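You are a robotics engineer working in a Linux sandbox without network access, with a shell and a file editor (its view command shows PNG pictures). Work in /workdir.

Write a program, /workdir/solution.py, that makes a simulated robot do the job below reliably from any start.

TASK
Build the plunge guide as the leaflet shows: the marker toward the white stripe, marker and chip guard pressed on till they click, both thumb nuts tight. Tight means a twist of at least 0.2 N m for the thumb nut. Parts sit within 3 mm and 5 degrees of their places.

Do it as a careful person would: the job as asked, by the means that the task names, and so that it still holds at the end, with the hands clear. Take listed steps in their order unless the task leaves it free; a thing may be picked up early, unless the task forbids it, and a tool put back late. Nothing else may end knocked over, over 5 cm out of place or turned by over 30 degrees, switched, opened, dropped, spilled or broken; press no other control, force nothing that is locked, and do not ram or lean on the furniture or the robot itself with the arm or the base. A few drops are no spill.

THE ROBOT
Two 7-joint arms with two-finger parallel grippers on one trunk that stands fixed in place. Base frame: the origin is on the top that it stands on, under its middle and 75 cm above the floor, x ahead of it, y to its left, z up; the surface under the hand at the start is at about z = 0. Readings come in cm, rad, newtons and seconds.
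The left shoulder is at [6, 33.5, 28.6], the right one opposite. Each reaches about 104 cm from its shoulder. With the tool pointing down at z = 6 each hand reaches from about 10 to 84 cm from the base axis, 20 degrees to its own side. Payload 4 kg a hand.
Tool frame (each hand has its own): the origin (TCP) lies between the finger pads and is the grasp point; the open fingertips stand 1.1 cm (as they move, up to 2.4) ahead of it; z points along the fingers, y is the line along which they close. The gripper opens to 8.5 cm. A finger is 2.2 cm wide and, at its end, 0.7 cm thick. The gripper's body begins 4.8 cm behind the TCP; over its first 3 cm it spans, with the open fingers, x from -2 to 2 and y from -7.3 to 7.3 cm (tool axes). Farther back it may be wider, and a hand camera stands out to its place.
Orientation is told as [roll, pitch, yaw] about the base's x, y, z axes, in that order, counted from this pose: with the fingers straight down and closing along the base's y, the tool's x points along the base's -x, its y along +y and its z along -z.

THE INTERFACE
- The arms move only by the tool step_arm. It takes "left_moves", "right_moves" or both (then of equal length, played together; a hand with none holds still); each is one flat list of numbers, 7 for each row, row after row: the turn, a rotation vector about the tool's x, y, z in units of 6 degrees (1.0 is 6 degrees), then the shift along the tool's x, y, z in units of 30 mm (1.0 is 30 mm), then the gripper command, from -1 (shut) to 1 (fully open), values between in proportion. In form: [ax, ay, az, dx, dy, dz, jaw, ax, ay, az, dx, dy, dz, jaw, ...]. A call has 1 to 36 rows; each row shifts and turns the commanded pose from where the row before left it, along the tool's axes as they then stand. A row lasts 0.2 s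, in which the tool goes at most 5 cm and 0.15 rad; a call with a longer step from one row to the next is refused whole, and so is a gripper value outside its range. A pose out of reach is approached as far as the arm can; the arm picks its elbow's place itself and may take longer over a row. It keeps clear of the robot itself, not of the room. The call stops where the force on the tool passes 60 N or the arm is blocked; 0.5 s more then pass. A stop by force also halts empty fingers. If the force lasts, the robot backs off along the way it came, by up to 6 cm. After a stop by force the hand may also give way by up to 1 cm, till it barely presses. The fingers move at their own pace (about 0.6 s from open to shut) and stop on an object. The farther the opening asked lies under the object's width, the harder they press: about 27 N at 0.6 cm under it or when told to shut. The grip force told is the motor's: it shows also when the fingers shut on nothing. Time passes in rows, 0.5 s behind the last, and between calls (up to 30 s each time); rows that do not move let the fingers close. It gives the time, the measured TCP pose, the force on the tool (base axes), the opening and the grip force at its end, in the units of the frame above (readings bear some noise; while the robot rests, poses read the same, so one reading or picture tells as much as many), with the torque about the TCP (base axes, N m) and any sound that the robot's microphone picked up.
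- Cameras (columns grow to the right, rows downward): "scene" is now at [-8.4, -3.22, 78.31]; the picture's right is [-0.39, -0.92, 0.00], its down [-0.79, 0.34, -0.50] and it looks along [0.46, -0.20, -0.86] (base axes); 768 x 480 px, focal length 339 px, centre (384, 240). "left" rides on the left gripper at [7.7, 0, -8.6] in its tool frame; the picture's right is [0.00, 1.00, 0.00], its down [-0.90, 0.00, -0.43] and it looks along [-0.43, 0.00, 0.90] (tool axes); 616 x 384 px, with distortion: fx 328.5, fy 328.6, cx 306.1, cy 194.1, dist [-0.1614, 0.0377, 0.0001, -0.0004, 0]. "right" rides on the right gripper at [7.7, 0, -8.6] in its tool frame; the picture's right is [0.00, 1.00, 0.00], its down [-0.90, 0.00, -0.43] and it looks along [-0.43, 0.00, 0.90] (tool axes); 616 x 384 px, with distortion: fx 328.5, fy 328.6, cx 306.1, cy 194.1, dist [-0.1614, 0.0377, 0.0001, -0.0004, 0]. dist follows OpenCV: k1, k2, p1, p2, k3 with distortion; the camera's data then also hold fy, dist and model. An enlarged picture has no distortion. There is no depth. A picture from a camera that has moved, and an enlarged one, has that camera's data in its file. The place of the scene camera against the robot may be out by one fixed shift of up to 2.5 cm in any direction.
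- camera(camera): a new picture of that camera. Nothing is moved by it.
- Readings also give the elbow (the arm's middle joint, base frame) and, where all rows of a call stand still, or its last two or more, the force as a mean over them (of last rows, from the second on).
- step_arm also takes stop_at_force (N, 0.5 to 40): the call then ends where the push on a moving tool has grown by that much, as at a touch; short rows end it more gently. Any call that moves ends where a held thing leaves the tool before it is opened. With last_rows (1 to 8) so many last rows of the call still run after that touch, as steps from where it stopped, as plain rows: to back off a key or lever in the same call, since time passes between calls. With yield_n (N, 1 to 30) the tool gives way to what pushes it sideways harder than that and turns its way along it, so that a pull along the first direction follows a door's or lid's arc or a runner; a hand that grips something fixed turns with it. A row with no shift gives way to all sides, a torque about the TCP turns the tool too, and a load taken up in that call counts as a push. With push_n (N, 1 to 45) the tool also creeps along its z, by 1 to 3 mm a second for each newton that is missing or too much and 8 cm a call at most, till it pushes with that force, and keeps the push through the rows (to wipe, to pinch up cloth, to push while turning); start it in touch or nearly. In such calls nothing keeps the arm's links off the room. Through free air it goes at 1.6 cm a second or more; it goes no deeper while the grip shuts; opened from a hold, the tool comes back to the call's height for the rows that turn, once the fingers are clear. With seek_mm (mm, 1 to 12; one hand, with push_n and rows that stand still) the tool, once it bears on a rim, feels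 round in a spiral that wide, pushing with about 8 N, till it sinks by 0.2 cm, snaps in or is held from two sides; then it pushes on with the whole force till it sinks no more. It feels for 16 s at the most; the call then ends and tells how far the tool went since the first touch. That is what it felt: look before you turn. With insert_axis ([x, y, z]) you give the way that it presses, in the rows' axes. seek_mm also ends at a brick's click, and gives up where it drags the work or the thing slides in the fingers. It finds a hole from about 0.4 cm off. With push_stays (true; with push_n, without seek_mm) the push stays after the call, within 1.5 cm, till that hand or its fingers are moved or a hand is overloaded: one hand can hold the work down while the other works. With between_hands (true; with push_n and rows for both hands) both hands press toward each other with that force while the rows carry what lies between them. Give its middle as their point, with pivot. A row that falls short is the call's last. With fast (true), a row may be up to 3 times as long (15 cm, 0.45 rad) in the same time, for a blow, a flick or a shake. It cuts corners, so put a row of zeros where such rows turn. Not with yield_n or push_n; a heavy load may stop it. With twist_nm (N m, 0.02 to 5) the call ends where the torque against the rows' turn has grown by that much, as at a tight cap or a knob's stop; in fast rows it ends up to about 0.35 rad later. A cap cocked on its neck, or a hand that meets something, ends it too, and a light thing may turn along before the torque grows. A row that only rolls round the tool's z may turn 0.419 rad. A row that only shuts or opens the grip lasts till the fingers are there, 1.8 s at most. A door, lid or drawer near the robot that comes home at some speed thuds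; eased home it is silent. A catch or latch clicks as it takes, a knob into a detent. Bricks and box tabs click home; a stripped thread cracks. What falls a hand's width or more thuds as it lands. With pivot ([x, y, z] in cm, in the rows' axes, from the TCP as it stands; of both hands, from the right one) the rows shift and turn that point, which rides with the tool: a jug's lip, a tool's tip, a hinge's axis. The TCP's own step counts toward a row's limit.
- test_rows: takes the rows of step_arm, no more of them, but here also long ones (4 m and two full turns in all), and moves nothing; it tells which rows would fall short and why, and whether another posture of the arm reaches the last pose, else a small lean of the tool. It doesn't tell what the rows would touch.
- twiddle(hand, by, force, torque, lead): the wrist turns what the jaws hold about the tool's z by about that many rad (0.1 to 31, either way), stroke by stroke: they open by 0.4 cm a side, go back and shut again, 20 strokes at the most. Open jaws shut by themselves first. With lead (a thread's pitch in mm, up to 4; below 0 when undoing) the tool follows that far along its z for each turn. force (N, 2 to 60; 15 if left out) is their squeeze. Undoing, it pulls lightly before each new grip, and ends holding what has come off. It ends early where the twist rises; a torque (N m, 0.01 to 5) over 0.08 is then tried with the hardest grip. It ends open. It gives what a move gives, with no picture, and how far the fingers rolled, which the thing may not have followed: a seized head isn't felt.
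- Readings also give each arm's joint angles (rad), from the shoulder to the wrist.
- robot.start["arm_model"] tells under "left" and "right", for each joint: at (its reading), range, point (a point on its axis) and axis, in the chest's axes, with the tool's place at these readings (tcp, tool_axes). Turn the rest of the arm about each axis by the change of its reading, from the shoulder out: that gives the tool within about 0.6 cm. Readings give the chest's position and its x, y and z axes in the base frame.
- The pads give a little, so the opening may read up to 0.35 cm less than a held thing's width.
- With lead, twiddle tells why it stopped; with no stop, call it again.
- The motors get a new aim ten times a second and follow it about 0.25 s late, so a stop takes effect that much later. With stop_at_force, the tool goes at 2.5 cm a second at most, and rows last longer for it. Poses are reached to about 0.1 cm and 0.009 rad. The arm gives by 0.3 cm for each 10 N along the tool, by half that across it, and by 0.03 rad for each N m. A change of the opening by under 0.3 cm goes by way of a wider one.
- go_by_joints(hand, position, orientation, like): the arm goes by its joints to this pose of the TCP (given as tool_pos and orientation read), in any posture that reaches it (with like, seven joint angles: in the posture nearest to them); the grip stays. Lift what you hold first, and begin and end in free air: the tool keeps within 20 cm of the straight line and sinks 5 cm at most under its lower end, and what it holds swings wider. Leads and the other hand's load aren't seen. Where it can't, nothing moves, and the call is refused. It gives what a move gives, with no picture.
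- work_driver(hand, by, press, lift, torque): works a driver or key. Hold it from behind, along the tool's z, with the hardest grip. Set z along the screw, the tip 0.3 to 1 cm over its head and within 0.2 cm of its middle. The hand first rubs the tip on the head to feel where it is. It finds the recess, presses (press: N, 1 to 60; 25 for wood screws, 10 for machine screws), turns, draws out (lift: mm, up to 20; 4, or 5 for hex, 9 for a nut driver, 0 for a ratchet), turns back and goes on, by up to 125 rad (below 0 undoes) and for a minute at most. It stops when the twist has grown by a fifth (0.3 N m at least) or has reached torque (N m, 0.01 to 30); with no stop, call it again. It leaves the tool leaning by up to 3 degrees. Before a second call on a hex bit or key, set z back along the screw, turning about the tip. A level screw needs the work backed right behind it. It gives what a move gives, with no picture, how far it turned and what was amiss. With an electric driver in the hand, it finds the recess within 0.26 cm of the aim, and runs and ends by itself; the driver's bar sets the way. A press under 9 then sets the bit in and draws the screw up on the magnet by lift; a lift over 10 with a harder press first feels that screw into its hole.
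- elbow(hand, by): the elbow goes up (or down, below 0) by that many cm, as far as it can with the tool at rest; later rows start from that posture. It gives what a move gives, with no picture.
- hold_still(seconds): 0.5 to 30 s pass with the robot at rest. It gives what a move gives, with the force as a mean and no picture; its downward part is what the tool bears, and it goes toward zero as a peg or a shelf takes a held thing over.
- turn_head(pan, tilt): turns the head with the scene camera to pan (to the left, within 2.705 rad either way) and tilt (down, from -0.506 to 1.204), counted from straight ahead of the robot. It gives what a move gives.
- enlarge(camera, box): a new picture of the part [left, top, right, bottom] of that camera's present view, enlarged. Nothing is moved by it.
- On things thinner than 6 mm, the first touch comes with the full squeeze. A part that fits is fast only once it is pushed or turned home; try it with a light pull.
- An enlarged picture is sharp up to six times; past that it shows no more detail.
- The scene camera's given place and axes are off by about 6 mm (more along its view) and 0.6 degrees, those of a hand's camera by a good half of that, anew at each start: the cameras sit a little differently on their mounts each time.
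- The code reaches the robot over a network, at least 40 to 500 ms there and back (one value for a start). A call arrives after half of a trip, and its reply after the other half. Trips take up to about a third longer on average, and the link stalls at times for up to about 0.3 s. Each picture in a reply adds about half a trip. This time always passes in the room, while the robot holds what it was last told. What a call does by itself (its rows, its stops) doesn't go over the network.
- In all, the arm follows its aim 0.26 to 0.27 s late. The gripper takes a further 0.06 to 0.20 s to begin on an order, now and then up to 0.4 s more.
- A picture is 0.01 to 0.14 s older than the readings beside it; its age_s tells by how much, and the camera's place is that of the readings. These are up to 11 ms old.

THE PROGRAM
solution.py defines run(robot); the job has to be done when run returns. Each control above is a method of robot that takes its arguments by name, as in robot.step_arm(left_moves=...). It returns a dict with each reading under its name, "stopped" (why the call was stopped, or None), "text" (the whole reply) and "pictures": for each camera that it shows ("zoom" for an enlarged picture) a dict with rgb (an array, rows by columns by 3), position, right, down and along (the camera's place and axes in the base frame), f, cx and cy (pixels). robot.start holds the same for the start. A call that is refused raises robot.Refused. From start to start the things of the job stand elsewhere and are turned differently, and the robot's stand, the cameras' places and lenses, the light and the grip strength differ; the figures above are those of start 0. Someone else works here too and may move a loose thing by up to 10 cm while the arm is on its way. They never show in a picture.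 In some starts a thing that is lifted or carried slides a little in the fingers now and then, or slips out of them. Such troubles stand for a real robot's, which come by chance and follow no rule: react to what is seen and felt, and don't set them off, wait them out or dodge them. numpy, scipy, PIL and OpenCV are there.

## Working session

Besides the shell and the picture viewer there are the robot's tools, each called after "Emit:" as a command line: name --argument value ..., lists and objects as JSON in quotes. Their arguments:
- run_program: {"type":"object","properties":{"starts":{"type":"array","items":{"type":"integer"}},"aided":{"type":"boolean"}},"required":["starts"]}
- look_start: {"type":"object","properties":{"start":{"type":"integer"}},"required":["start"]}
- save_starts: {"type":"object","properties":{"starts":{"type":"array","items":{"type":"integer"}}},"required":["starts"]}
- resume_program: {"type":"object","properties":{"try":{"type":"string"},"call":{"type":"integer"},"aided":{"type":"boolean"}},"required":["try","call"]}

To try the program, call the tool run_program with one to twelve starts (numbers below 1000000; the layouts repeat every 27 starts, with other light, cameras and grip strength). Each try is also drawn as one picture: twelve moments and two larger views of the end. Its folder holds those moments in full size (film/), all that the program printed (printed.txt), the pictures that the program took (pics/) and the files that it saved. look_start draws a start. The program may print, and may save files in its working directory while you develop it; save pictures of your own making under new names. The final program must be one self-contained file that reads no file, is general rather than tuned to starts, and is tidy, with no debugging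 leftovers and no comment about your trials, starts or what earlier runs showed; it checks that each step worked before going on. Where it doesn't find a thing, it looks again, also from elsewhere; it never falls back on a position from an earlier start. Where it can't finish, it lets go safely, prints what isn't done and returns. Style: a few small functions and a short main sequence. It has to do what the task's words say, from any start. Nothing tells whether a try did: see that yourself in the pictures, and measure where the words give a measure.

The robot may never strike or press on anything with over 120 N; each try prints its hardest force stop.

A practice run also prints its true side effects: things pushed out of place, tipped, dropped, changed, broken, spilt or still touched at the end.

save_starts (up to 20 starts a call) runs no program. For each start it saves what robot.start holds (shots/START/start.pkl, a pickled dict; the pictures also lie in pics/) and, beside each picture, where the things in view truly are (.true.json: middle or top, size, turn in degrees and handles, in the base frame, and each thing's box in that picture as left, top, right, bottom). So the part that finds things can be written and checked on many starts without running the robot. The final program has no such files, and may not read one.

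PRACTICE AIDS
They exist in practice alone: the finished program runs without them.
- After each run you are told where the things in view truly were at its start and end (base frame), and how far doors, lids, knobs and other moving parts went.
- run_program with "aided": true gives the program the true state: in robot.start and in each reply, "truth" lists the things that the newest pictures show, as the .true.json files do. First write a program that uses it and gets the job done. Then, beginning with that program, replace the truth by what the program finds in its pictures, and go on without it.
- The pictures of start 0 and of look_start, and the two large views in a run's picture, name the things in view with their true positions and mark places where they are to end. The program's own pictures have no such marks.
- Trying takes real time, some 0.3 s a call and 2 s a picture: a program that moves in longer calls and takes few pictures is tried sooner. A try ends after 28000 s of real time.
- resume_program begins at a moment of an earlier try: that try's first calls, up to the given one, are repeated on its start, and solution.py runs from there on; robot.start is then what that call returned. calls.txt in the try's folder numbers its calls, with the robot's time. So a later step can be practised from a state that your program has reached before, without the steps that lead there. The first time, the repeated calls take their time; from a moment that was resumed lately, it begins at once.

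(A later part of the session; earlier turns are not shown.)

Emit:
run_program --starts '[38,45,46,47,48,49,50,51]' --aided true

```text
start 38: the program ran to its end; ended at 1666 s after 642 calls; force stops 0; side effects: none; picture: runs/024_start38/film.png
truly, at the start (base frame, cm): plunge guide base middle [7.4, -17.6, 8.6], turned -94.0 degrees; drill bush middle [-3.8, -15.3, 1.4], turned -118.0 degrees; green spring middle [9.9, -0.6, 2.8], turned -115.0 degrees; green spring middle [19.5, 1.6, 2.8], turned -60.0 degrees; guide carriage middle [-5.3, -35.5, 1.5], turned -85.0 degrees; flanged bearing middle [-5.2, 9.2, 1.2], turned -65.0 degrees; drill spindle middle [13.2, 17.9, 7.8], turned -105.0 degrees; guide bridge middle [5.4, -50.9, 1.6], turned 0.0 degrees; chip guard middle [10.6, 7.6, 1.7], turned -55.0 degrees; tracking marker middle [0.7, -58.9, 1.7], turned -101.0 degrees; thumb nut middle [17.3, -19.6, 0.9], turned -106.0 degrees; thumb nut middle [22.5, -27.4, 0.9], turned -79.0 degrees; leaflet middle [37.9, -29.9, 13.3], turned -87.0 degrees; spindle stand middle [13.2, 17.7, 3.0], turned -105.0 degrees
truly, at the end (base frame, cm): plunge guide base middle [30.0, 5.0, 8.6], turned -90.0 degrees; drill bush middle [30.0, 4.9, 1.8], turned -59.0 degrees; green spring middle [29.9, -0.5, 4.6], turned -49.0 degrees; green spring middle [30.0, 10.4, 4.6], turned -45.0 degrees; guide carriage middle [-4.9, -34.4, 1.5], turned -84.0 degrees; flanged bearing middle [-5.2, 9.2, 1.2], turned -65.0 degrees; drill spindle middle [13.2, 17.9, 7.8], turned -105.0 degrees; guide bridge middle [5.4, -50.9, 1.6], turned 0.0 degrees; chip guard middle [30.0, 5.0, 3.5], turned -115.0 degrees; tracking marker middle [0.7, -58.9,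 1.7], turned -101.0 degrees; thumb nut middle [17.3, -19.6, 0.9], turned -106.0 degrees; thumb nut middle [22.5, -27.4, 0.9], turned -79.0 degrees
trouble: the left arm has no free way
trouble: the left arm has no free way
trouble: the left arm has no free way
trouble: the left arm has no free way
trouble: the left arm has no free way
trouble: the left arm has no free way
trouble: the left arm has no free way
trouble: the left arm has no free way
trouble: the left arm has no free way
trouble: the left arm has no free way
trouble: the left arm has no free way
trouble: the left arm has no free way
trouble: the left arm has no free way
trouble: the left arm has no free way
the carriage can't be fitted; not done: carriage, marker, bearing, spindle, bridge, thumb nut, thumb nut

start 45: the program ran to its end; ended at 1375 s after 857 calls; force stops 0; side effects: guide carriage was dropped, not set down; guide spindle was dropped, not set down; guide bridge was dropped, not set down; picture: runs/024_start45/film.png
truly, at the start (base frame, cm): plunge guide base middle [23.0, 9.4, 8.6], turned -113.0 degrees; drill bush middle [11.5, 17.6, 1.4], turned -99.0 degrees; green spring middle [34.8, 16.0, 2.8], turned -95.0 degrees; green spring middle [35.4, 28.7, 2.8], turned -36.0 degrees; guide carriage middle [19.5, -12.5, 1.5], turned -101.0 degrees; flanged bearing middle [24.5, 43.5, 1.2], turned -115.0 degrees; drill spindle middle [33.8, 38.3, 7.8], turned -94.0 degrees; guide bridge middle [32.3, -28.1, 1.6], turned 21.0 degrees; chip guard middle [19.0, 34.5, 1.7], turned -98.0 degrees; tracking marker middle [10.1, -24.1, 1.7], turned -75.0 degrees; thumb nut middle [35.7, 0.0, 0.9], turned -66.0 degrees; thumb nut middle [30.9, -14.1, 0.9], turned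 -75.0 degrees; leaflet middle [53.5, 8.1, 13.3], turned -95.0 degrees; spindle stand middle [33.8, 38.2, 3.0], turned -94.0 degrees
truly, at the end (base frame, cm): plunge guide base middle [23.0, 9.5, 8.6], turned -113.0 degrees; drill bush middle [11.5, 17.6, 1.4], turned -99.0 degrees; green spring middle [34.8, 16.0, 2.8], turned -95.0 degrees; green spring middle [35.4, 28.7, 2.8], turned -36.0 degrees; guide carriage middle [18.4, -14.4, 1.5], turned -90.0 degrees; flanged bearing middle [24.5, 43.5, 1.2], turned -115.0 degrees; drill spindle middle [38.2, -13.8, 0.9], turned 52.0 degrees; guide bridge middle [27.8, -10.5, 2.7], turned 16.0 degrees; chip guard middle [14.8, 36.2, 1.7], turned -109.0 degrees; tracking marker middle [10.1, -24.1, 1.7], turned -75.0 degrees; thumb nut middle [35.7, 0.0, 0.9], turned -66.0 degrees; thumb nut middle [29.4, -13.3, 1.4], turned -123.0 degrees

start 46: the program ran to its end; ended at 669 s after 374 calls; force stops 0; side effects: none; picture: runs/024_start46/film.png
truly, at the start (base frame, cm): plunge guide base middle [21.2, 19.4, 8.6], turned -82.0 degrees; drill bush middle [20.4, 33.3, 1.4], turned -121.0 degrees; green spring middle [28.1, 32.0, 2.8], turned -101.0 degrees; green spring middle [37.7, 36.2, 2.8], turned -12.0 degrees; guide carriage middle [23.0, -2.9, 1.5], turned -89.0 degrees; drill spindle middle [34.5, 50.1, 7.8], turned -112.0 degrees; guide bridge middle [30.8, -15.0, 1.6], turned 0.0 degrees; chip guard middle [19.0, 44.2, 1.7], turned -114.0 degrees; tracking marker middle [20.0, -26.0, 1.7], turned -83.0 degrees; thumb nut middle [31.5, 10.2, 0.9], turned -114.0 degrees; thumb nut middle [36.1, -0.5, 0.9], turned -127.0 degrees; leaflet middle [55.6, 22.4, 13.3],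 turned -91.0 degrees; bridge rest middle [30.8, -15.0, 0.5], turned -2.0 degrees; spindle stand middle [34.5, 50.0, 3.0], turned -112.0 degrees
truly, at the end (base frame, cm): plunge guide base middle [21.3, 19.4, 8.6], turned -82.0 degrees; drill bush middle [21.3, 19.4, 1.8], turned 172.0 degrees; green spring middle [22.0, 13.9, 4.6], turned -101.0 degrees; green spring middle [20.4, 24.9, 4.6], turned -56.0 degrees; guide carriage middle [19.7, 19.1, 8.8], turned -82.0 degrees; flanged bearing middle [21.3, 19.4, 10.3], turned 128.0 degrees; drill spindle middle [21.3, 19.3, 9.7], turned 158.0 degrees; guide bridge middle [21.3, 19.4, 15.6], turned 98.0 degrees; chip guard middle [21.3, 19.4, 3.5], turned -166.0 degrees; tracking marker middle [17.3, 18.8, 10.2], turned 0.0 degrees; thumb nut middle [22.0, 13.9, 17.7], turned 4.0 degrees; thumb nut middle [20.5, 24.8, 17.7], turned -43.0 degrees

start 47: the program ran to its end; ended at 1125 s after 536 calls; force stops 0; side effects: guide bridge was dropped, not set down; guide spindle was dropped, not set down; guide carriage was dropped, not set down; picture: runs/024_start47/film.png
truly, at the start (base frame, cm): plunge guide base middle [26.9, -10.1, 8.6], turned -84.0 degrees; drill bush middle [14.2, -0.6, 1.4], turned -122.0 degrees; green spring middle [19.7, 4.9, 2.8], turned -60.0 degrees; green spring middle [26.0, 12.1, 2.8], turned -41.0 degrees; guide carriage middle [9.3, -16.6, 1.5], turned -128.0 degrees; flanged bearing middle [9.2, 15.5, 1.2], turned -126.0 degrees; drill spindle middle [28.3, 22.7, 7.8], turned -101.0 degrees; guide bridge middle [19.9, -33.7, 1.6], turned 37.0 degrees; chip guard middle [16.3, 11.4, 1.7], turned -91.0 degrees; tracking marker middle [26.9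, -51.8, 1.7], turned -58.0 degrees; thumb nut middle [31.1, -26.0, 0.9], turned -99.0 degrees; thumb nut middle [36.7, -35.7, 0.9], turned -112.0 degrees; leaflet middle [49.3, -6.2, 13.3], turned -103.0 degrees; bridge rest middle [19.9, -33.7, 0.5], turned 35.0 degrees; spindle stand middle [28.2, 22.6, 3.0], turned -101.0 degrees
truly, at the end (base frame, cm): plunge guide base middle [26.9, -10.1, 8.6], turned -84.0 degrees; drill bush middle [14.2, -0.6, 1.4], turned -122.0 degrees; green spring middle [19.7, 4.9, 2.8], turned -60.0 degrees; green spring middle [26.0, 12.1, 2.8], turned -41.0 degrees; guide carriage middle [51.4, -30.0, 7.3], turned 33.0 degrees; flanged bearing middle [9.2, 15.5, 1.2], turned -126.0 degrees; drill spindle middle [33.1, 15.3, 0.9], turned -108.0 degrees; guide bridge middle [29.0, -20.5, 0.6], turned 3.0 degrees; chip guard middle [16.3, 11.4, 1.7], turned -91.0 degrees; tracking marker middle [26.9, -51.8, 1.7], turned -58.0 degrees; thumb nut middle [31.1, -26.0, 0.9], turned -99.0 degrees; thumb nut middle [36.7, -35.7, 0.9], turned -112.0 degrees

start 48: the program ran to its end; ended at 1416 s after 655 calls; force stops 0; side effects: guide bridge was dropped, not set down; guide spindle was dropped, not set down; guide carriage was dropped, not set down; picture: runs/024_start48/film.png
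truly, at the start (base frame, cm): plunge guide base middle [24.2, 10.6, 8.6], turned -86.0 degrees; drill bush middle [13.7, 21.1, 1.4], turned -56.0 degrees; green spring middle [14.6, 16.0, 2.8], turned -69.0 degrees; green spring middle [36.8, 30.5, 2.8], turned -56.0 degrees; guide carriage middle [11.5, -0.1, 1.5], turned -79.0 degrees; flanged bearing middle [30.4, 35.6, 1.2], turned -57.0 degrees; drill spindle middle [40.0, 37.8, 7.8], turned -103.0 degrees; guide bridge middle [13.1, -19.5, 1.6], turned -32.0 degrees; chip guard middle [25.4, 27.6, 1.7], turned -67.0 degrees; tracking marker middle [30.0, -23.3, 1.7], turned -87.0 degrees; thumb nut middle [22.3, -9.1, 0.9], turned -113.0 degrees; thumb nut middle [29.2, -12.3, 0.9], turned -61.0 degrees; spindle stand middle [40.0, 37.7, 3.0], turned -103.0 degrees; leaflet middle [49.4, 0.0, 13.3], turned -107.0 degrees
truly, at the end (base frame, cm): plunge guide base middle [24.2, 10.6, 8.6], turned -86.0 degrees; drill bush middle [13.7, 21.1, 1.4], turned -56.0 degrees; green spring middle [14.6, 16.0, 2.8], turned -69.0 degrees; green spring middle [36.7, 31.3, 2.8], turned -61.0 degrees; guide carriage middle [22.8, 44.2, 1.5], turned -135.0 degrees; flanged bearing middle [30.4, 35.6, 1.2], turned -57.0 degrees; drill spindle middle [36.7, 29.6, 1.0], turned 96.0 degrees; guide bridge middle [22.6, -2.3, 0.6], turned 179.0 degrees; chip guard middle [25.4, 27.6, 1.7], turned -67.0 degrees; tracking marker middle [30.0, -23.3, 1.7], turned -87.0 degrees; thumb nut middle [22.3, -9.1, 0.9], turned -113.0 degrees; thumb nut middle [29.2, -12.3, 0.9], turned -61.0 degrees

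start 49: the program ran to its end; ended at 1232 s after 626 calls; force stops 0; side effects: none; picture: runs/024_start49/film.png
truly, at the start (base frame, cm): plunge guide base middle [19.8, 19.0, 8.6], turned -109.0 degrees; drill bush middle [15.9, 34.0, 1.4], turned -101.0 degrees; green spring middle [36.3, 19.7, 2.8], turned -61.0 degrees; green spring middle [32.7, 40.3, 2.8], turned -50.0 degrees; guide carriage middle [17.9, -1.9, 1.5], turned -108.0 degrees; drill spindle middle [29.9, 48.0, 7.8], turned -52.0 degrees; guide bridge middle [30.2, -17.2, 1.6], turned -30.0 degrees; chip guard middle [23.3, 37.7, 1.7], turned -97.0 degrees; tracking marker middle [11.3, -12.7, 1.7], turned -89.0 degrees; thumb nut middle [26.6, 1.4, 0.9], turned -93.0 degrees; thumb nut middle [33.2, -2.9, 0.9], turned -115.0 degrees; spindle stand middle [30.0, 47.9, 3.0], turned -52.0 degrees; leaflet middle [53.7, 24.8, 13.3], turned -83.0 degrees; bridge rest middle [30.2, -17.2, 0.5], turned -32.0 degrees
truly, at the end (base frame, cm): plunge guide base middle [19.7, 18.9, 8.6], turned -109.0 degrees; drill bush middle [19.7, 18.9, 1.8], turned 13.0 degrees; green spring middle [21.5, 24.2, 4.6], turned -52.0 degrees; green spring middle [17.8, 13.8, 4.6], turned -148.0 degrees; guide carriage middle [18.2, 19.5, 8.8], turned -109.0 degrees; flanged bearing middle [19.7, 18.9, 10.3], turned -66.0 degrees; drill spindle middle [19.7, 18.9, 9.7], turned -109.0 degrees; guide bridge middle [19.7, 18.9, 15.6], turned 71.0 degrees; chip guard middle [19.7, 18.9, 3.5], turned -169.0 degrees; tracking marker middle [15.9, 20.2, 10.2], turned 66.0 degrees; thumb nut middle [21.5, 24.1, 17.7], turned -44.0 degrees; thumb nut middle [17.9, 13.7, 17.7], turned -53.0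 degrees
trouble: the chip guard slipped out
trouble: the carriage slipped out
trouble: the carriage slipped out
trouble: the marker doesn't go home
trouble: the marker isn't where it was
trouble: the marker slipped out
trouble: the bearing slipped out

start 50: the program ran to its end; ended at 650 s after 379 calls; force stops 0; side effects: none; picture: runs/024_start50/film.png
truly, at the start (base frame, cm): plunge guide base middle [26.9, 19.0, 8.6], turned -76.0 degrees; drill bush middle [14.0, 28.4, 1.4], turned -79.0 degrees; green spring middle [23.6, 31.7, 2.8], turned -66.0 degrees; green spring middle [29.6, 42.6, 2.8], turned -10.0 degrees; guide carriage middle [19.1, -2.5, 1.5], turned -104.0 degrees; drill spindle middle [26.1, 52.2, 7.8], turned -94.0 degrees; guide bridge middle [33.8, -9.6, 1.6], turned 4.0 degrees; chip guard middle [22.2, 39.2, 1.7], turned -73.0 degrees; tracking marker middle [11.3, -20.6, 1.7], turned -110.0 degrees; thumb nut middle [31.7, 4.4, 0.9], turned -84.0 degrees; thumb nut middle [36.1, -1.4, 0.9], turned -92.0 degrees; spindle stand middle [26.0, 52.1, 3.0], turned -94.0 degrees; leaflet middle [48.1, 27.2, 13.3], turned -89.0 degrees; bridge rest middle [33.8, -9.6, 0.5], turned 2.0 degrees
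truly, at the end (base frame, cm): plunge guide base middle [26.9, 18.9, 8.6], turned -76.0 degrees; drill bush middle [26.9, 18.9, 1.8], turned -19.0 degrees; green spring middle [25.6, 24.3, 4.6], turned -56.0 degrees; green spring middle [28.2, 13.7, 4.6], turned -78.0 degrees; guide carriage middle [25.3, 18.6, 8.8], turned -76.0 degrees; flanged bearing middle [27.0, 18.9, 10.3], turned 119.0 degrees; drill spindle middle [26.9, 18.9, 9.7], turned 162.0 degrees; guide bridge middle [26.9, 18.9, 15.6], turned 104.0 degrees; chip guard middle [26.9, 18.9, 3.5], turned -119.0 degrees; tracking marker middle [23.0, 18.0, 10.2], turned -111.0 degrees; thumb nut middle [25.5, 24.3, 17.7], turned 6.0 degrees; thumb nut middle [28.2, 13.6, 17.7], turned -82.0 degrees

start 51: the program ran to its end; ended at 1225 s after 530 calls; force stops 0; side effects: guide spindle was dropped, not set down; guide bridge was dropped, not set down; picture: runs/024_start51/film.png
truly, at the start (base frame, cm): plunge guide base middle [24.3, 10.4, 8.6], turned -93.0 degrees; drill bush middle [7.6, 15.0, 1.4], turned -96.0 degrees; green spring middle [31.8, 24.3, 2.8], turned -113.0 degrees; green spring middle [26.4, 29.2, 2.8], turned -35.0 degrees; guide carriage middle [22.6, -8.3, 1.5], turned -95.0 degrees; drill spindle middle [30.3, 42.5, 7.8], turned -88.0 degrees; guide bridge middle [30.4, -24.8, 1.6], turned -24.0 degrees; chip guard middle [15.8, 30.1, 1.7], turned -115.0 degrees; tracking marker middle [15.1, -30.8, 1.7], turned -78.0 degrees; thumb nut middle [30.0, -4.1, 0.9], turned -97.0 degrees; thumb nut middle [30.7, -12.1, 0.9], turned -85.0 degrees; leaflet middle [50.0, 15.2, 13.3], turned -76.0 degrees; spindle stand middle [30.3, 42.4, 3.0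], turned -88.0 degrees; bridge rest middle [30.4, -24.8, 0.5], turned -26.0 degrees
truly, at the end (base frame, cm): plunge guide base middle [24.3, 10.4, 8.6], turned -93.0 degrees; drill bush middle [7.6, 15.0, 1.4], turned -96.0 degrees; green spring middle [31.8, 24.3, 2.8], turned -113.0 degrees; green spring middle [26.4, 29.2, 2.8], turned -35.0 degrees; guide carriage middle [19.0, -7.1, 1.5], turned 80.0 degrees; flanged bearing middle [16.4, 42.7, 1.2], turned -83.0 degrees; drill spindle middle [33.4, 33.8, 1.0], turned -60.0 degrees; guide bridge middle [35.7, -3.3, 0.6], turned -13.0 degrees; chip guard middle [15.8, 30.1, 1.7], turned -115.0 degrees; tracking marker middle [15.1, -30.8, 1.7], turned -78.0 degrees; thumb nut middle [30.0, -5.2, 0.9], turned -94.0 degrees; thumb nut middle [30.8, -12.3, 0.9], turned -84.0 degrees
```

```bash
cd /workdir; python3 dev/story.py 024 45 47 48 51 49 | cut -c1-135 | grep -v 'slipped out$'
```

```text
== 024_start45
   51 NOTE in hand carriage 3
   55 DROP carriage [ 23.3 -11.7 10.3]
      found #33 carriage 0.93 [ 24.45 -11.86 0. ] p0 true-off [-0.15 0.07 0. ] tilt 0 yaw 0.4
   70 plan carriage done right 0 cost 0.6 via None
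   80 NOTE in hand carriage 2
   83 DROP carriage [24.6 -5.4 12.9]
      found #45 carriage 0.90 [22.03 -3.64 0.99] p9 true-off [-0.05 -0.23 -0.21] tilt 9 yaw 1.1
   97 plan carriage done left 0 cost 3.3 via [ 20. -14.64 0. ]
   102 plan carriage done right 10 cost 4.1 via [ 20. -14.64 0. ]
   118 SLID [ 0.19 0.01 -0.03] [-0. 0.7 -0. ]
      found #72 carriage 0.91 [ 20.03 -14.85 0. ] p0 true-off [ 0.03 -0.15 0. ] tilt 0 yaw -0.1
   131 plan carriage done left 0 cost 4.3 via None
   136 plan carriage done right 10 cost 6.1 via None
   146 RELEASE the fingers missed the carriage
      found #80 carriage 0.99 [ 23.8 -15.07 0. ] p0 true-off [-0.2 -0.03 0. ] tilt 0 yaw -0.4
   157 plan carriage done left 0 cost 6.3 via None
   167 NOTE in hand carriage 1
   171 DROP carriage [20.2 -4.8 12.3]
      found #130 carriage 0.56 [22.15 9.97 7.3 ] p0 true-off [ 1.97 14.88 6.4 ] tilt 9 yaw -30.4
   293 RELEASE the carriage wasn't found
      found #144 carriage 0.92 [20.26 -4.32 0.73] p8 true-off [-0.11 -0.43 -0.32] tilt 9 yaw -0.0
   305 plan carriage done left 0 cost 11.2 via [ 20. -14.64 0. ]
   310 plan carriage done left 20 cost 13.8 via [ 20. -14.64 0. ]
      found #166 carriage 0.89 [ 20.13 -14.53 0. ] p0 true-off [ 0.03 -0.13 0. ] tilt 0 yaw 0.1
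   336 plan carriage done right 10 cost 14.0 via None
   346 NOTE in hand carriage 0
   354 plan spindle done left 0 cost 0.4 via None
   363 NOTE in hand spindle 2
   366 DROP spindle [28.9 36.6 12.1]
      found #364 spindle 0.76 [14.83 25.04 0.7 ] p80 true-off [ 0.5 -0.65 0.9 ] tilt 85
   411 plan spindle done right 70 cost 11.7 via [ 40.923 -13.564 0.399]
   427 SLID [ 0.04 -0. -0.05] [ 0.2 -0.8 -0. ]
   432 plan spindle done right 40 cost 11.4 via None
   438 plan spindle done right 40 cost 12.5 via None
   448 NOTE in hand spindle 1
   450 DROP spindle [ 35.9 -10.4 17.2]
      found #461 spindle 0.77 [34.05 -7.87 0.48] p86 true-off [ 0.16 -0.12 -0.06] tilt 85
   465 plan spindle done right 40 cost 15.0 via None
   475 NOTE in hand spindle 0
   483 plan bridge done right 0 cost 0.8 via None
   491 NOTE in hand bridge 3
   493 DROP bridge [ 29.6 -12.8 18.6]
      found #498 bridge 0.49 [ 27.78 -10.66 1.7 ] p90 true-off [ 0.12 -0.75 -1. ] tilt 9 yaw -3.4
   616 RELEASE the bridge wasn't found
      found #539 bridge 0.52 [ 27.79 -10.64 1.7 ] p90 true-off [ 0.12 -0.73 -1. ] tilt 9 yaw -3.5
   736 RELEASE the bridge wasn't found
      found #573 bridge 0.48 [ 27.8 -10.66 1.7 ] p90 true-off [ 0.13 -0.75 -1. ] tilt 9 yaw -3.3
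   856 NOTE gave up bridge
   857 END real 2306
== 024_start47
   54 NOTE in hand carriage 3
   58 DROP carriage [ 12. -15.2 16. ]
      found #34 carriage 0.81 [ 9.68 -17.9 0. ] p0 true-off [-0.08 -0.14 0. ] tilt 0 yaw 0.5
   69 plan carriage done left 0 cost 2.1 via None
   80 NOTE in hand carriage 2
   83 DROP carriage [ 17.8 -12.4 10.7]
      found #58 carriage 0.81 [ 17.07 -14. 0.79] p9 true-off [-0.25 -0.11 -0.32] tilt 9 yaw -0.4
   98 plan carriage done right 10 cost 4.2 via [ 50. -32.478 0. ]
   104 plan carriage done right 30 cost 8.6 via [ 50. -32.478 0. ]
      found #102 carriage 0.35 [26.12 -9.53 7.3 ] p0 true-off [-26.88 20.31 1.5 ] tilt 90 yaw -117.3
   218 RELEASE the carriage wasn't found
      found #152 carriage 0.38 [26.29 -9.69 7.3 ] p0 true-off [-26.7 20.23 1.5 ] tilt 90 yaw -120.1
   312 RELEASE the carriage wasn't found
   406 NOTE gave up carriage
   406 plan spindle done left 0 cost 0.6 via None
   416 NOTE in hand spindle 2
   419 DROP spindle [29. 22.1 18. ]
      found #208 spindle 0.76 [27.78 22.55 0.6 ] p2 true-off [-0.08 -0.22 0. ] tilt 3
   427 plan spindle done right 10 cost 1.7 via None
   437 NOTE in hand spindle 1
   440 DROP spindle [28.2 17.1 17.4]
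      found #291 spindle 0.77 [26.27 17. 0.37] p85 true-off [-0.09 -0.11 0.01] tilt 85
   457 plan spindle done right 50 cost 12.8 via None
   467 NOTE in hand spindle 0
   475 plan bridge done left 10 cost 1.5 via None
   484 NOTE in hand bridge 3
   489 DROP bridge [ 27. -22.4 12. ]
      found #317 bridge 0.80 [ 28.88 -20.59 0. ] p0 true-off [-0.12 -0.09 0. ] tilt 0 yaw 0.6
   504 RELEASE no hand can take the bridge to its place
   534 NOTE gave up bridge
   536 END real 1914
== 024_start48
   79 > go_by_joints heard: thud | stopped (left hand): the held thing left the tool
      found #59 carriage 0.83 [17.23 43.59 0. ] p0 true-off [-0.44 -0.19 0. ] tilt 0 yaw 0.6
   89 plan carriage done left 20 cost 7.2 via None
   99 NOTE in hand carriage 3
   104 DROP carriage [16.7 42.9 13.9]
      found #77 carriage 0.78 [19.2 42.77 0.03] p4 true-off [-0.11 0.06 0.12] tilt 0 yaw 0.3
   116 plan carriage done left 50 cost 13.3 via [16. 42.959 0. ]
   121 plan carriage done left 50 cost 20.1 via [16. 42.959 0. ]
   133 SLID [-0.22 0. -0.06] [0.1 1.2 0. ]
      found #104 carriage 0.77 [14.94 42.69 0. ] p0 true-off [-0.43 -0.3 0. ] tilt 0 yaw -0.0
   147 plan carriage done left 50 cost 17.6 via [16. 42.959 0. ]
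      found #114 carriage 0.80 [15.2 42.93 0. ] p0 true-off [-0.47 -0.14 0. ] tilt 0 yaw -0.0
   178 plan carriage done right 20 cost 5.6 via None
   189 NOTE in hand carriage 2
   193 DROP carriage [16.4 40.2 15.4]
      found #127 carriage 0.77 [14.75 40.01 0.41] p1 true-off [-0.19 -0.62 0.43] tilt 0 yaw 0.0
   209 plan carriage done right 40 cost 10.0 via [16. 42.959 0. ]
   212 REFUSED go_by_joints it found no way there; nothing moved
   223 SLID [-0.07 -0.01 0.13] [0. 1.1 0.1]
      found #167 carriage 0.84 [15.58 42.95 0. ] p0 true-off [-0.5 -0.21 0. ] tilt 0 yaw 0.6
   236 plan carriage done right 20 cost 8.9 via None
   244 RELEASE the fingers don't get down to the carriage
      found #173 carriage 0.81 [10.74 45.26 0. ] p0 true-off [-0.39 -0.25 0. ] tilt 0 yaw 0.7
   257 plan carriage done left 50 cost 19.5 via [16. 42.959 0. ]
   270 > step_arm stopped in row 5 (left hand): the held thing left the tool
      found #181 carriage 0.85 [11.09 45.53 0. ] p0 true-off [-0.5 -0.23 0. ] tilt 0 yaw 0.5
   284 plan carriage done left 50 cost 21.6 via [16. 42.959 0. ]
   299 SLID [-0.21 -0.04 -0.58] [ 0.2 -2.7 -0.1]
      found #199 carriage 0.85 [15.45 42.72 0. ] p0 true-off [-0.44 -0.24 0. ] tilt 0 yaw 0.8
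   313 plan carriage done right 20 cost 16.7 via None
   318 plan carriage done left 40 cost 20.8 via [24. 42.959 0. ]
      found #223 carriage 0.81 [23.48 42.93 0. ] p0 true-off [-0.46 -0.15 0. ] tilt 0 yaw 0.6
   349 NOTE gave up carriage
   349 plan spindle done left 0 cost 0.1 via None
   358 NOTE in hand spindle 2
   361 DROP spindle [28. 26. 12.3]
      found #241 spindle 0.75 [36.15 31.53 0.07] p4 true-off [-0.02 1.89 6.25] tilt 85
   373 plan spindle done right 10 cost 1.6 via None
   378 plan spindle done right 10 cost 3.4 via None
   382 plan spindle done left 0 cost 3.0 via None
   387 plan spindle done left 20 cost 7.6 via None
   391 RELEASE the spindle isn't where it was
      found #347 spindle 0.74 [36.27 31.68 0.03] p3 true-off [-0.02 1.97 6.22] tilt 85
   409 plan spindle done right 10 cost 5.8 via None
   414 plan spindle done right 10 cost 7.4 via None
   418 NOTE gave up spindle
   418 plan bridge done left 0 cost 0.1 via None
   429 NOTE in hand bridge 3
   432 DROP bridge [ 12. -20.5 17.5]
      found #411 bridge 0.62 [ 13.93 -20.29 0. ] p0 true-off [-0.27 0.01 0. ] tilt 0 yaw -179.8
   472 plan bridge done left 30 cost 11.1 via [24. -3.041 0. ]
      found #449 bridge 0.76 [23.65 -3.27 0. ] p0 true-off [-0.25 -0.07 0. ] tilt 0 yaw -179.4
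   514 plan bridge done right 10 cost 3.8 via None
   525 NOTE in hand bridge 2
   529 DROP bridge [23.1 -1.7 10. ]
      found #457 bridge 0.83 [23.71 -1.71 0. ] p0 true-off [-0.19 -0.11 0. ] tilt 0 yaw -179.2
   544 plan bridge done right 20 cost 8.7 via None
   555 NOTE in hand bridge 1
   558 DROP bridge [22.7 -2.5 12.2]
      found #465 bridge 0.84 [22.59 -2.53 0. ] p0 true-off [-0.21 -0.13 0. ] tilt 0 yaw -179.8
   569 plan bridge done left 10 cost 7.5 via None
   575 plan bridge done right 10 cost 8.2 via None
   588 NOTE in hand bridge 0
   591 > step_arm stopped in row 2 (right hand): the held thing left the tool
      found #478 bridge 0.92 [22.31 -2.46 -0.01] p5 true-off [-0.3 -0.1 -0.01] tilt 0 yaw -0.0
   618 plan bridge done left 0 cost 8.4 via None
   625 plan bridge done right 10 cost 10.0 via None
   633 plan bridge done right 10 cost 11.7 via None
   644 NOTE in hand bridge 0
   654 END real 2038
== 024_start49
   86 > step_arm the right tool went since the first touch: [0.0, -0.07, -1.19] | stopped in row 5 (right hand): it sank and bears agai
   86 press right done 12 z 4.79
   103 > step_arm stopped in row 15 (right hand): the held thing left the tool
      found #51 chip guard 0.87 [34.05 9.17 0. ] p0 true-off [-0.05 -0.03 0. ] tilt 0
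   114 plan chip guard done right 0 cost 3.2 via None
   201 > step_arm stopped in row 1 (right hand): the held thing left the tool
      found #96 carriage 0.97 [19.19 -2.5 0. ] p0 true-off [-0.13 -0.12 0. ] tilt 0 yaw 0.5
   216 plan carriage done right 0 cost 2.1 via None
   221 plan carriage done left 10 cost 2.3 via None
   233 > step_arm stopped in row 5 (left hand): the held thing left the tool
      found #106 carriage 0.79 [19.73 -2.52 0. ] p0 true-off [ 0.03 -0.24 0. ] tilt 0 yaw -0.1
   245 plan carriage done left 10 cost 4.3 via None
   296 press right done 8 z 12.86
   297 press right done 14 z 12.79
   298 press right done 20 z 12.68
   298 click_on right done False off [-0.05 0.4 0.53] (0,)
   311 press right done 8 z 12.47
   312 press right done 14 z 12.44
   313 press right done 20 z 12.34
   313 click_on right done False off [-0.14 0.4 0.48] (0,)
   326 press right done 8 z 12.44
   327 press right done 14 z 12.39
   328 press right done 20 z 12.40
   328 click_on right done False off [-0.01 0.25 0.58] (0,)
   328 RELEASE the marker doesn't go home
   345 plan marker done left 10 cost 4.9 via None
   350 RELEASE the marker isn't where it was
      found #172 marker 0.95 [ 10.2 -12.44 0.8 ] p87 true-off [-0.18 -0.16 0. ] tilt 86
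   377 plan marker done left 40 cost 12.1 via [34. 6.94 0. ]
   390 > go_by_joints stopped (left hand): the held thing left the tool
      found #209 marker 0.66 [38.33 -5.59 0.8 ] p87 true-off [ 0.2 -0.03 0. ] tilt 86
   407 plan marker done right 50 cost 13.3 via [34. 6.94 0. ]
   420 REFUSED go_by_joints it found no way there; nothing moved
   426 plan marker done right 0 cost 4.6 via None
   443 SLID [ 0.01 -0. 0.27] [-0.1 -0.1 -0. ]
   448 press right done 8 z 12.47
   449 press right done 14 z 12.40
   450 press right done 20 z 12.34
   450 click_on right done False off [-0.13 0.35 0.57] (0,)
   457 SLID [0.2 0.01 0.21] [ 0.1 -4.4 -0. ]
   464 press right done 8 z 11.62
   465 press right done 14 z 11.46
   484 > go_by_joints heard: thud | stopped (left hand): the held thing left the tool
      found #239 bearing 1.00 [21.93 44.73 0. ] p0 true-off [-0.27 -0.07 0. ] tilt 0
   494 plan bearing done right 20 cost 7.2 via None
   510 SLID [-0.04 -0.01 -0. ] [-0. -0.3 -0. ]
   570 > step_arm the right tool went since the first touch: [0.25, -0.09, -2.2] | stopped in row 5 (right hand): it sank and bears aga
   570 press right done 12 z 17.48
   594 press right done 5 z 19.73
   595 press right done 5 z 19.68
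   618 press right done 5 z 19.78
   619 press right done 5 z 19.76
   625 END real 1676
== 024_start51
   50 NOTE in hand carriage 3
   53 DROP carriage [22.2 3.1 10.6]
      found #32 carriage 0.73 [20.5 -7.59 0. ] p0 true-off [-0.08 -0.23 0. ] tilt 180 yaw -179.4
   69 plan carriage done right 0 cost 0.5 via None
   76 RELEASE the fingers don't get down to the carriage
      found #56 carriage 0.73 [20.48 -7.56 0. ] p0 true-off [-0.1 -0.21 0. ] tilt 180 yaw -179.3
   92 plan carriage done left 0 cost 2.3 via None
   99 RELEASE the fingers don't get down to the carriage
      found #80 carriage 0.74 [20.5 -7.58 0. ] p0 true-off [-0.08 -0.22 0. ] tilt 180 yaw -179.4
   115 plan carriage done left 0 cost 5.2 via None
   122 RELEASE the fingers don't get down to the carriage
      found #105 carriage 0.76 [20.52 -7.59 0.03] p1 true-off [-0.07 -0.22 0.01] tilt 180 yaw -179.1
   138 plan carriage done right 0 cost 8.5 via None
   145 RELEASE the fingers don't get down to the carriage
      found #128 carriage 0.74 [20.51 -7.59 0. ] p0 true-off [-0.07 -0.23 0. ] tilt 180 yaw -179.4
   161 plan carriage done left 20 cost 10.3 via None
   168 RELEASE the fingers don't get down to the carriage
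      found #152 carriage 0.76 [20.5 -7.59 0. ] p0 true-off [-0.08 -0.23 0. ] tilt 180 yaw -179.4
   180 plan carriage done left 20 cost 12.5 via None
   187 RELEASE the fingers don't get down to the carriage
   203 NOTE gave up carriage
   203 plan spindle done left 0 cost 0.4 via None
   212 NOTE in hand spindle 2
   215 DROP spindle [25.9 33.2 16.5]
      found #422 spindle 0.78 [26.08 29.43 -0.05] p5 true-off [-6.75 -4.48 6.13] tilt 85
   269 plan spindle done right 0 cost 0.6 via None
   274 plan spindle done left 10 cost 3.5 via None
   279 plan spindle done right 30 cost 6.6 via None
   284 plan spindle done right 0 cost 4.2 via None
   288 plan spindle done left 10 cost 6.3 via None
   293 plan spindle done right 10 cost 7.4 via None
   298 NOTE gave up spindle
   298 plan bridge done right 0 cost 0.9 via None
   307 NOTE in hand bridge 3
   309 DROP bridge [ 28.8 -26.2 18.8]
      found #510 bridge 0.82 [ 30.03 -18.11 1. ] p0 true-off [0.23 0.09 1. ] tilt 0 yaw 0.4
   321 plan bridge done left 0 cost 0.1 via None
   326 plan bridge done left 0 cost 3.9 via None
   335 NOTE in hand bridge 2
   339 DROP bridge [25.9 0.2 16.3]
      found #533 bridge 0.82 [34.16 -6.52 1.13] p23 true-off [ 0.21 -0.54 0.18] tilt 145 yaw 0.4
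   351 plan bridge done right 10 cost 10.3 via [ 48. -17.558 0. ]
   356 plan bridge done right 37 cost 7.7 via [ 48. -17.324 0.663]
   367 RELEASE the bridge isn't well in the fingers
      found #565 bridge 0.82 [33.78 -5.37 1.19] p41 true-off [-0.05 -0.13 0.14] tilt 143 yaw -178.6
   405 plan bridge done left 41 cost 8.1 via [ 48. -17.306 0.713]
   414 RELEASE the fingers missed the bridge
      found #583 bridge 0.78 [31.88 -7.74 1. ] p0 true-off [ 0.18 -0.14 1. ] tilt 180 yaw 0.7
   450 plan bridge done right 20 cost 15.6 via [ 48. -17.558 0. ]
   455 plan bridge done left 0 cost 17.5 via [ 48. -17.558 0. ]
      found #603 bridge 0.97 [ 47.9 -17.57 0. ] p0 true-off [-0.1 0.03 0. ] tilt 180 yaw 0.3
   483 plan bridge done right 0 cost 9.7 via None
   493 NOTE in hand bridge 1
   496 DROP bridge [36.3 -1.6 13. ]
      found #620 bridge 0.85 [35.62 -3.18 0. ] p0 true-off [-0.08 -0.08 0. ] tilt 180 yaw -179.8
   511 plan bridge done left 0 cost 9.7 via None
   521 NOTE in hand bridge 0
   530 END real 2102
```

```bash
cd /workdir; grep -nE "carriage" runs/024_start38/log.txt | cut -c1-170 | head -20; echo; grep -nE "^\[(10[4-9]|11[0-9]|12[0-2]) " runs/024_start47/log.txt | cut -c1-170 | head -20; echo; grep -nE "^\[(27[5-9]|28[0-9]|29[0-9]|30[0-9]|44[0-9]|45[0-9]|46[0-9]) " runs/024_start49/log.txt | cut -c1-190
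```

```text
36:[66 112s]   fit#33 carriage r 0.85 at [ -3.8  -35.13   0.  ] p0 d [ 0.   -0.01  0.  ] [0. 0. 0.] true-off [-0.09  0.24  0.  ] tilt 0 yaw -0.4
117:[225 360s] plan carriage done left 20 cost 23.2 via [16.    -3.178  0.   ] cpu 1.9
118:[234 392s]   fit#84 carriage l 0.82 at [ -3.68 -35.36   0.  ] p0 d [0.02 0.02 0.  ] [0.  0.  0.3] true-off [0.02 0.   0.  ] tilt 0 yaw -0.1
119:[239 398s]   fit#85 carriage l 0.90 at [ -3.67 -35.38   0.  ] p0 d [0.02 0.02 0.  ] [0.  0.  0.1] true-off [ 0.04 -0.02  0.  ] tilt 0 yaw -0.0
120:[239 398s]   fit#86 carriage l 0.93 at [ -3.69 -35.2    0.08] p0 d [-0.19 -0.01  0.08] [-0.   0.2 -0.1] true-off [0.02 0.16 0.08] tilt 0 yaw -0.1
121:[239 398s] take left carriage done w 4.02 q [-1.8  0.9 -0.   1.5  0.3  0.4  2.6] cpu 9.4
124:[243 417s]   fit#87 carriage l 0.24 at [ -3.8  -35.32   8.12] p1 d [ 0.06 -0.    0.04] [-0.   1.2 -0.1] true-off [ 0.11 -1.09  2.62] tilt 34 yaw -0.1
125:[243 417s]   fit#88 carriage l 0.18 at [ -3.78 -35.71   7.76] p3 d [-0.02 -0.02  0.  ] [ 0.   0.7 -0.1] true-off [ 0.13 -1.53  2.26] tilt 34 yaw -0.1
130:[257 456s] plan carriage done left 20 cost 25.8 via [16.    -3.178  0.   ] cpu 1.9
131:[263 486s]   fit#90 carriage l 0.83 at [ -3.62 -35.24   0.  ] p0 d [0.01 0.06 0.  ] [0.  0.  0.3] true-off [0.09 0.02 0.  ] tilt 0 yaw 0.2
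132:[268 492s]   fit#91 carriage l 0.87 at [ -3.58 -35.25   0.  ] p0 d [ 0.01 -0.02  0.  ] [ 0.   0.  -0.1] true-off [0.13 0.01 0.  ] tilt 0 yaw 0.1
133:[268 492s]   fit#92 carriage l 0.93 at [ -3.59 -35.1    0.06] p0 d [-0.15 -0.    0.06] [-0.   0.2 -0.1] true-off [0.11 0.16 0.06] tilt 0 yaw 0.1
134:[268 492s] take left carriage done w 3.99 q [-1.8  0.9 -0.   1.5  0.3  0.4  2.6] cpu 9.8
137:[272 511s]   fit#93 carriage l 0.15 at [ -3.69 -35.     8.21] p1 d [-0.07 -0.    0.04] [ 0.   0.9 -0. ] true-off [ 0.13 -0.96  2.71] tilt 33 yaw 0.1
138:[272 511s]   fit#94 carriage l 0.21 at [ -3.67 -35.01   9.3 ] p9 d [-0.07  0.01  0.04] [0.  0.2 0. ] true-off [ 0.12 -0.72  3.79] tilt 33 yaw 0.2
143:[286 549s] plan carriage done left 20 cost 27.6 via [16.    -3.178  0.   ] cpu 2.1
144:[292 580s]   fit#96 carriage l 0.79 at [ -3.6  -35.21   0.  ] p0 d [-0.03  0.06  0.  ] [0.  0.  0.1] true-off [0.11 0.04 0.  ] tilt 0 yaw 0.3
145:[297 587s]   fit#97 carriage l 0.88 at [ -3.56 -35.24   0.  ] p0 d [ 0.03 -0.03  0.  ] [ 0.   0.  -0.3] true-off [0.04 0.02 0.  ] tilt 0 yaw 0.0
146:[297 587s]   fit#98 carriage l 0.92 at [ -3.59 -35.09   0.06] p0 d [-0.16 -0.01  0.06] [-0.   0.2 -0. ] true-off [0.02 0.17 0.07] tilt 0 yaw -0.0
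147:[297 587s] take left carriage done w 4.0 q [-1.8  0.9 -0.   1.6  0.3  0.4  2.6] cpu 11.1

82:[104 226s]   fit#63 carriage r 0.61 at [ 17.23 -14.08   0.79] p9 d [0.06 0.04 0.  ] [-0.  0.  0.] true-off [-0.09 -0.19 -0.32] tilt 9 yaw -0.3
83:[104 226s]   fit#64 carriage r 0.89 at [ 17.37 -13.83   1.22] p9 d [-0.04 -0.21  0.2 ] [-1.4  1.  -0.2] true-off [0.06 0.01 0.16] tilt 9 yaw -0.4
84:[104 226s]   fit#65 carriage r 0.80 at [ 17.24 -13.5    1.37] p9 d [-0.1  -0.16  0.07] [-5.5 -0.  -0. ] true-off [ 2.19 -2.14  0.42] tilt 9 yaw -179.5
85:[104 226s]   fit#66 carriage r 0.59 at [ 16.92 -13.77   0.75] p6 d [ 0.19 -0.08  0.13] [-4.3 -4.2 -0.2] true-off [ 1.96 -2.38 -0.22] tilt 9 yaw -180.0
86:[104 226s]   fit#67 carriage r 0.86 at [ 17.5  -13.76   1.51] p11 d [ 0.42 -0.18 -0.38] [-0.3 -5.1  0.5] true-off [0.14 0.08 0.4 ] tilt 9 yaw -0.7
87:[104 226s]   fit#68 carriage r 0.89 at [ 17.35 -13.84   1.18] p9 d [-0.25 -0.01  0.4 ] [-0.2  2.6 -0.2] true-off [0.04 0.   0.12] tilt 9 yaw -0.4
88:[104 226s]   fit#69 carriage r 0.90 at [ 17.41 -13.81   1.32] p10 d [ 0.23  0.02 -0.13] [ 0.4 -2.3  0.2] true-off [0.08 0.03 0.24] tilt 9 yaw -0.5
89:[104 226s]   fit#70 carriage r 0.63 at [ 16.96 -13.72   0.81] p5 d [0.   0.19 0.04] [ 4.5  0.3 -0.8] true-off [-0.2   0.02 -0.04] tilt 9 yaw 0.4
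90:[104 226s]   fit#71 carriage r 0.83 at [ 17.24 -13.53   1.41] p9 d [ 0.17  0.21 -0.05] [ 5.8 -1.6 -0.8] true-off [-0.01  0.17  0.51] tilt 9 yaw 0.5
91:[104 226s] take right carriage done w 5.27 q [ 1.1  0.2  0.1  2.4 -0.2  0.7  0.6] cpu 5.2
92:[104 226s] plan carriage done right 30 cost 8.6 via [ 50.    -32.478   0.   ] cpu 2.1
93:[108 238s]   fit#72 carriage r 0.92 at [ 17.41 -13.74   1.32] p10 d [0.04 0.03 0.  ] [-0.  0.  0.] true-off [0.08 0.1  0.24] tilt 9 yaw -0.5
94:[109 238s]   fit#73 carriage r 0.85 at [ 17.4  -13.74   1.32] p10 d [-0.03 -0.05  0.  ] [ 0. -0. -0.] true-off [0.07 0.1  0.24] tilt 9 yaw -0.5
95:[114 246s]   fit#74 carriage r 0.68 at [ 17.43 -13.66   1.32] p10 d [0.05 0.01 0.01] [-0.1  0.   0.5] true-off [0.21 0.19 0.24] tilt 9 yaw -0.9
96:[114 246s]   fit#75 carriage r 0.90 at [ 17.3  -13.76   1.17] p9 d [ 0.18 -0.03 -0.12] [-0.1 -0.7  0.1] true-off [0.09 0.1  0.1 ] tilt 9 yaw -0.8
97:[114 246s] take right carriage done w 4.03 q [1.  0.6 0.  2.3 0.  0.7 0.3] cpu 0.9
98:[119 258s]   fit#76 carriage r 0.21 at [ 49.96 -32.23   7.81] p1 d [ 0.14  0.   -0.11] [ 0.   1.  -0.1] true-off [ 0.07 -2.61  1.  ] tilt 86 yaw 9.2
99:[119 258s]   fit#77 carriage r 0.26 at [ 49.98 -32.16   7.48] p3 d [-0.12 -0.02  0.04] [-0.   0.7  0. ] true-off [ 0.09 -2.49  0.67] tilt 86 yaw 9.3
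100:[120 261s]   > step_arm stopped in row 4 (right hand): F; the commanded pose now lies on the row's line, as far along as the tool got

176:[278 520s]   fit#115 marker r 0.96 at [ 11.27 -12.67   0.  ] p0 d [ 0.   -0.03  0.  ] [0. 0. 0.] true-off [-0.03  0.03 -0.02] tilt 0
177:[283 526s]   fit#116 marker r 0.98 at [ 11.16 -12.69   0.  ] p0 d [0.04 0.03 0.  ] [0. 0. 0.] true-off [-0.04 -0.09 -0.02] tilt 2
178:[283 526s]   fit#117 marker r 0.99 at [ 11.17 -12.65   0.05] p0 d [-0.03 -0.01  0.05] [-0.2 -0.4 -0. ] true-off [-0.03 -0.04  0.03] tilt 2
179:[283 526s] take right marker done w 1.92 q [ 1.3  0.5  0.   2.4 -0.   0.3  0. ] cpu 0.4
180:[288 538s]   fit#118 base r 0.91 at [19.58 18.91  0.  ] p0 d [-0.01 -0.03  0.  ] [0.  0.  0.1] true-off [-0.12  0.01  0.  ] tilt 0 yaw 0.3
181:[291 542s]   fit#119 marker r 0.99 at [15.54 20.13 12.48] p1 d [ 0.02 -0.01 -0.01] [-0.3 -0.2 -0. ] true-off [-0.07 -0.06  0.05] tilt 1
182:[291 542s]   fit#120 marker r 0.99 at [15.54 20.13 12.48] p1 d [ 0.02 -0.01 -0.01] [-0.3 -0.2 -0. ] true-off [-0.07 -0.06  0.05] tilt 1
183:[295 549s]   > step_arm stopped in row 9 (right hand): F; the commanded pose now lies on the row's line, as far along as the tool got
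184:[296 551s] press right done 8 z 12.86 cpu 0.0
185:[297 553s] press right done 14 z 12.79 cpu 0.0
186:[298 554s] press right done 20 z 12.68 cpu 0.0
187:[298 554s] click_on right done False off [-0.05  0.4   0.53] (0,) cpu 0.0
188:[302 560s]   fit#121 base r 0.91 at [19.58 18.91  0.  ] p0 d [ 0. -0.  0.] [0. 0. 0.] true-off [-0.12  0.01  0.  ] tilt 0 yaw 0.3
189:[305 564s]   fit#122 marker r 0.99 at [15.61 20.23 12.84] p4 d [ 0.16 -0.    0.31] [-0.2 -3.6 -0. ] true-off [-0.   -0.06 -0.09] tilt 4
190:[305 564s]   fit#123 marker r 0.99 at [15.55 20.23 12.93] p5 d [ 0.   -0.01  0.01] [-0.2 -0.  -0. ] true-off [-0.09 -0.05  0.  ] tilt 4
191:[305 564s] SLID [ 0.16 -0.    0.31] [-0.2 -3.6 -0. ]
327:[440 844s]   fit#226 base r 0.88 at [19.6  18.93  0.  ] p0 d [ 0.01 -0.03  0.  ] [0. 0. 0.] true-off [-0.1   0.03  0.  ] tilt 0 yaw 0.2
328:[443 850s]   fit#227 marker r 1.00 at [15.5  20.26 12.78] p0 d [ 0.01 -0.    0.27] [-0.1 -0.1 -0. ] true-off [-0.01 -0.04 -0.05] tilt 0
329:[443 850s]   fit#228 marker r 0.99 at [15.49 20.27 12.81] p1 d [-0.  0. -0.] [-0.1 -0.3 -0. ] true-off [-0.03 -0.03 -0.02] tilt 0
330:[443 850s] SLID [ 0.01 -0.    0.27] [-0.1 -0.1 -0. ]
331:[447 856s]   > step_arm stopped in row 9 (right hand): F; the commanded pose now lies on the row's line, as far along as the tool got
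332:[448 858s] press right done 8 z 12.47 cpu 0.0
333:[449 860s] press right done 14 z 12.40 cpu 0.0
334:[450 862s] press right done 20 z 12.34 cpu 0.0
335:[450 862s] click_on right done False off [-0.13  0.35  0.57] (0,) cpu 0.0
336:[454 869s]   fit#229 base r 0.89 at [19.6  18.93  0.  ] p0 d [ 0.01 -0.    0.  ] [ 0.  0. -0.] true-off [-0.1   0.03  0.  ] tilt 0 yaw 0.2
337:[457 875s]   fit#230 marker r 0.98 at [15.9  20.25 12.49] p5 d [0.2  0.01 0.21] [ 0.1 -4.4 -0. ] true-off [-0.02 -0.   -0.04] tilt 5
338:[457 875s]   fit#231 marker r 0.98 at [15.88 20.26 12.55] p5 d [ 0.03  0.01 -0.04] [ 0.1 -0.3 -0. ] true-off [-0.06  0.01  0.02] tilt 5
339:[457 875s] SLID [0.2  0.01 0.21] [ 0.1 -4.4 -0. ]
340:[463 884s]   > step_arm stopped in row 8 (right hand): F; the commanded pose now lies on the row's line, as far along as the tool got
341:[464 886s] press right done 8 z 11.62 cpu 0.0
342:[465 888s]   > step_arm heard: snap
343:[465 888s] press right done 14 z 11.46 cpu 0.0
344:[465 888s] click_on right done True off [ 0.19 -0.03 -0.12] (0,) cpu 0.0
345:[468 893s] put right done w 2.75 q [ 1.3  0.6  0.1  1.3  0.   1.2 -1.4] cpu 3.1
```

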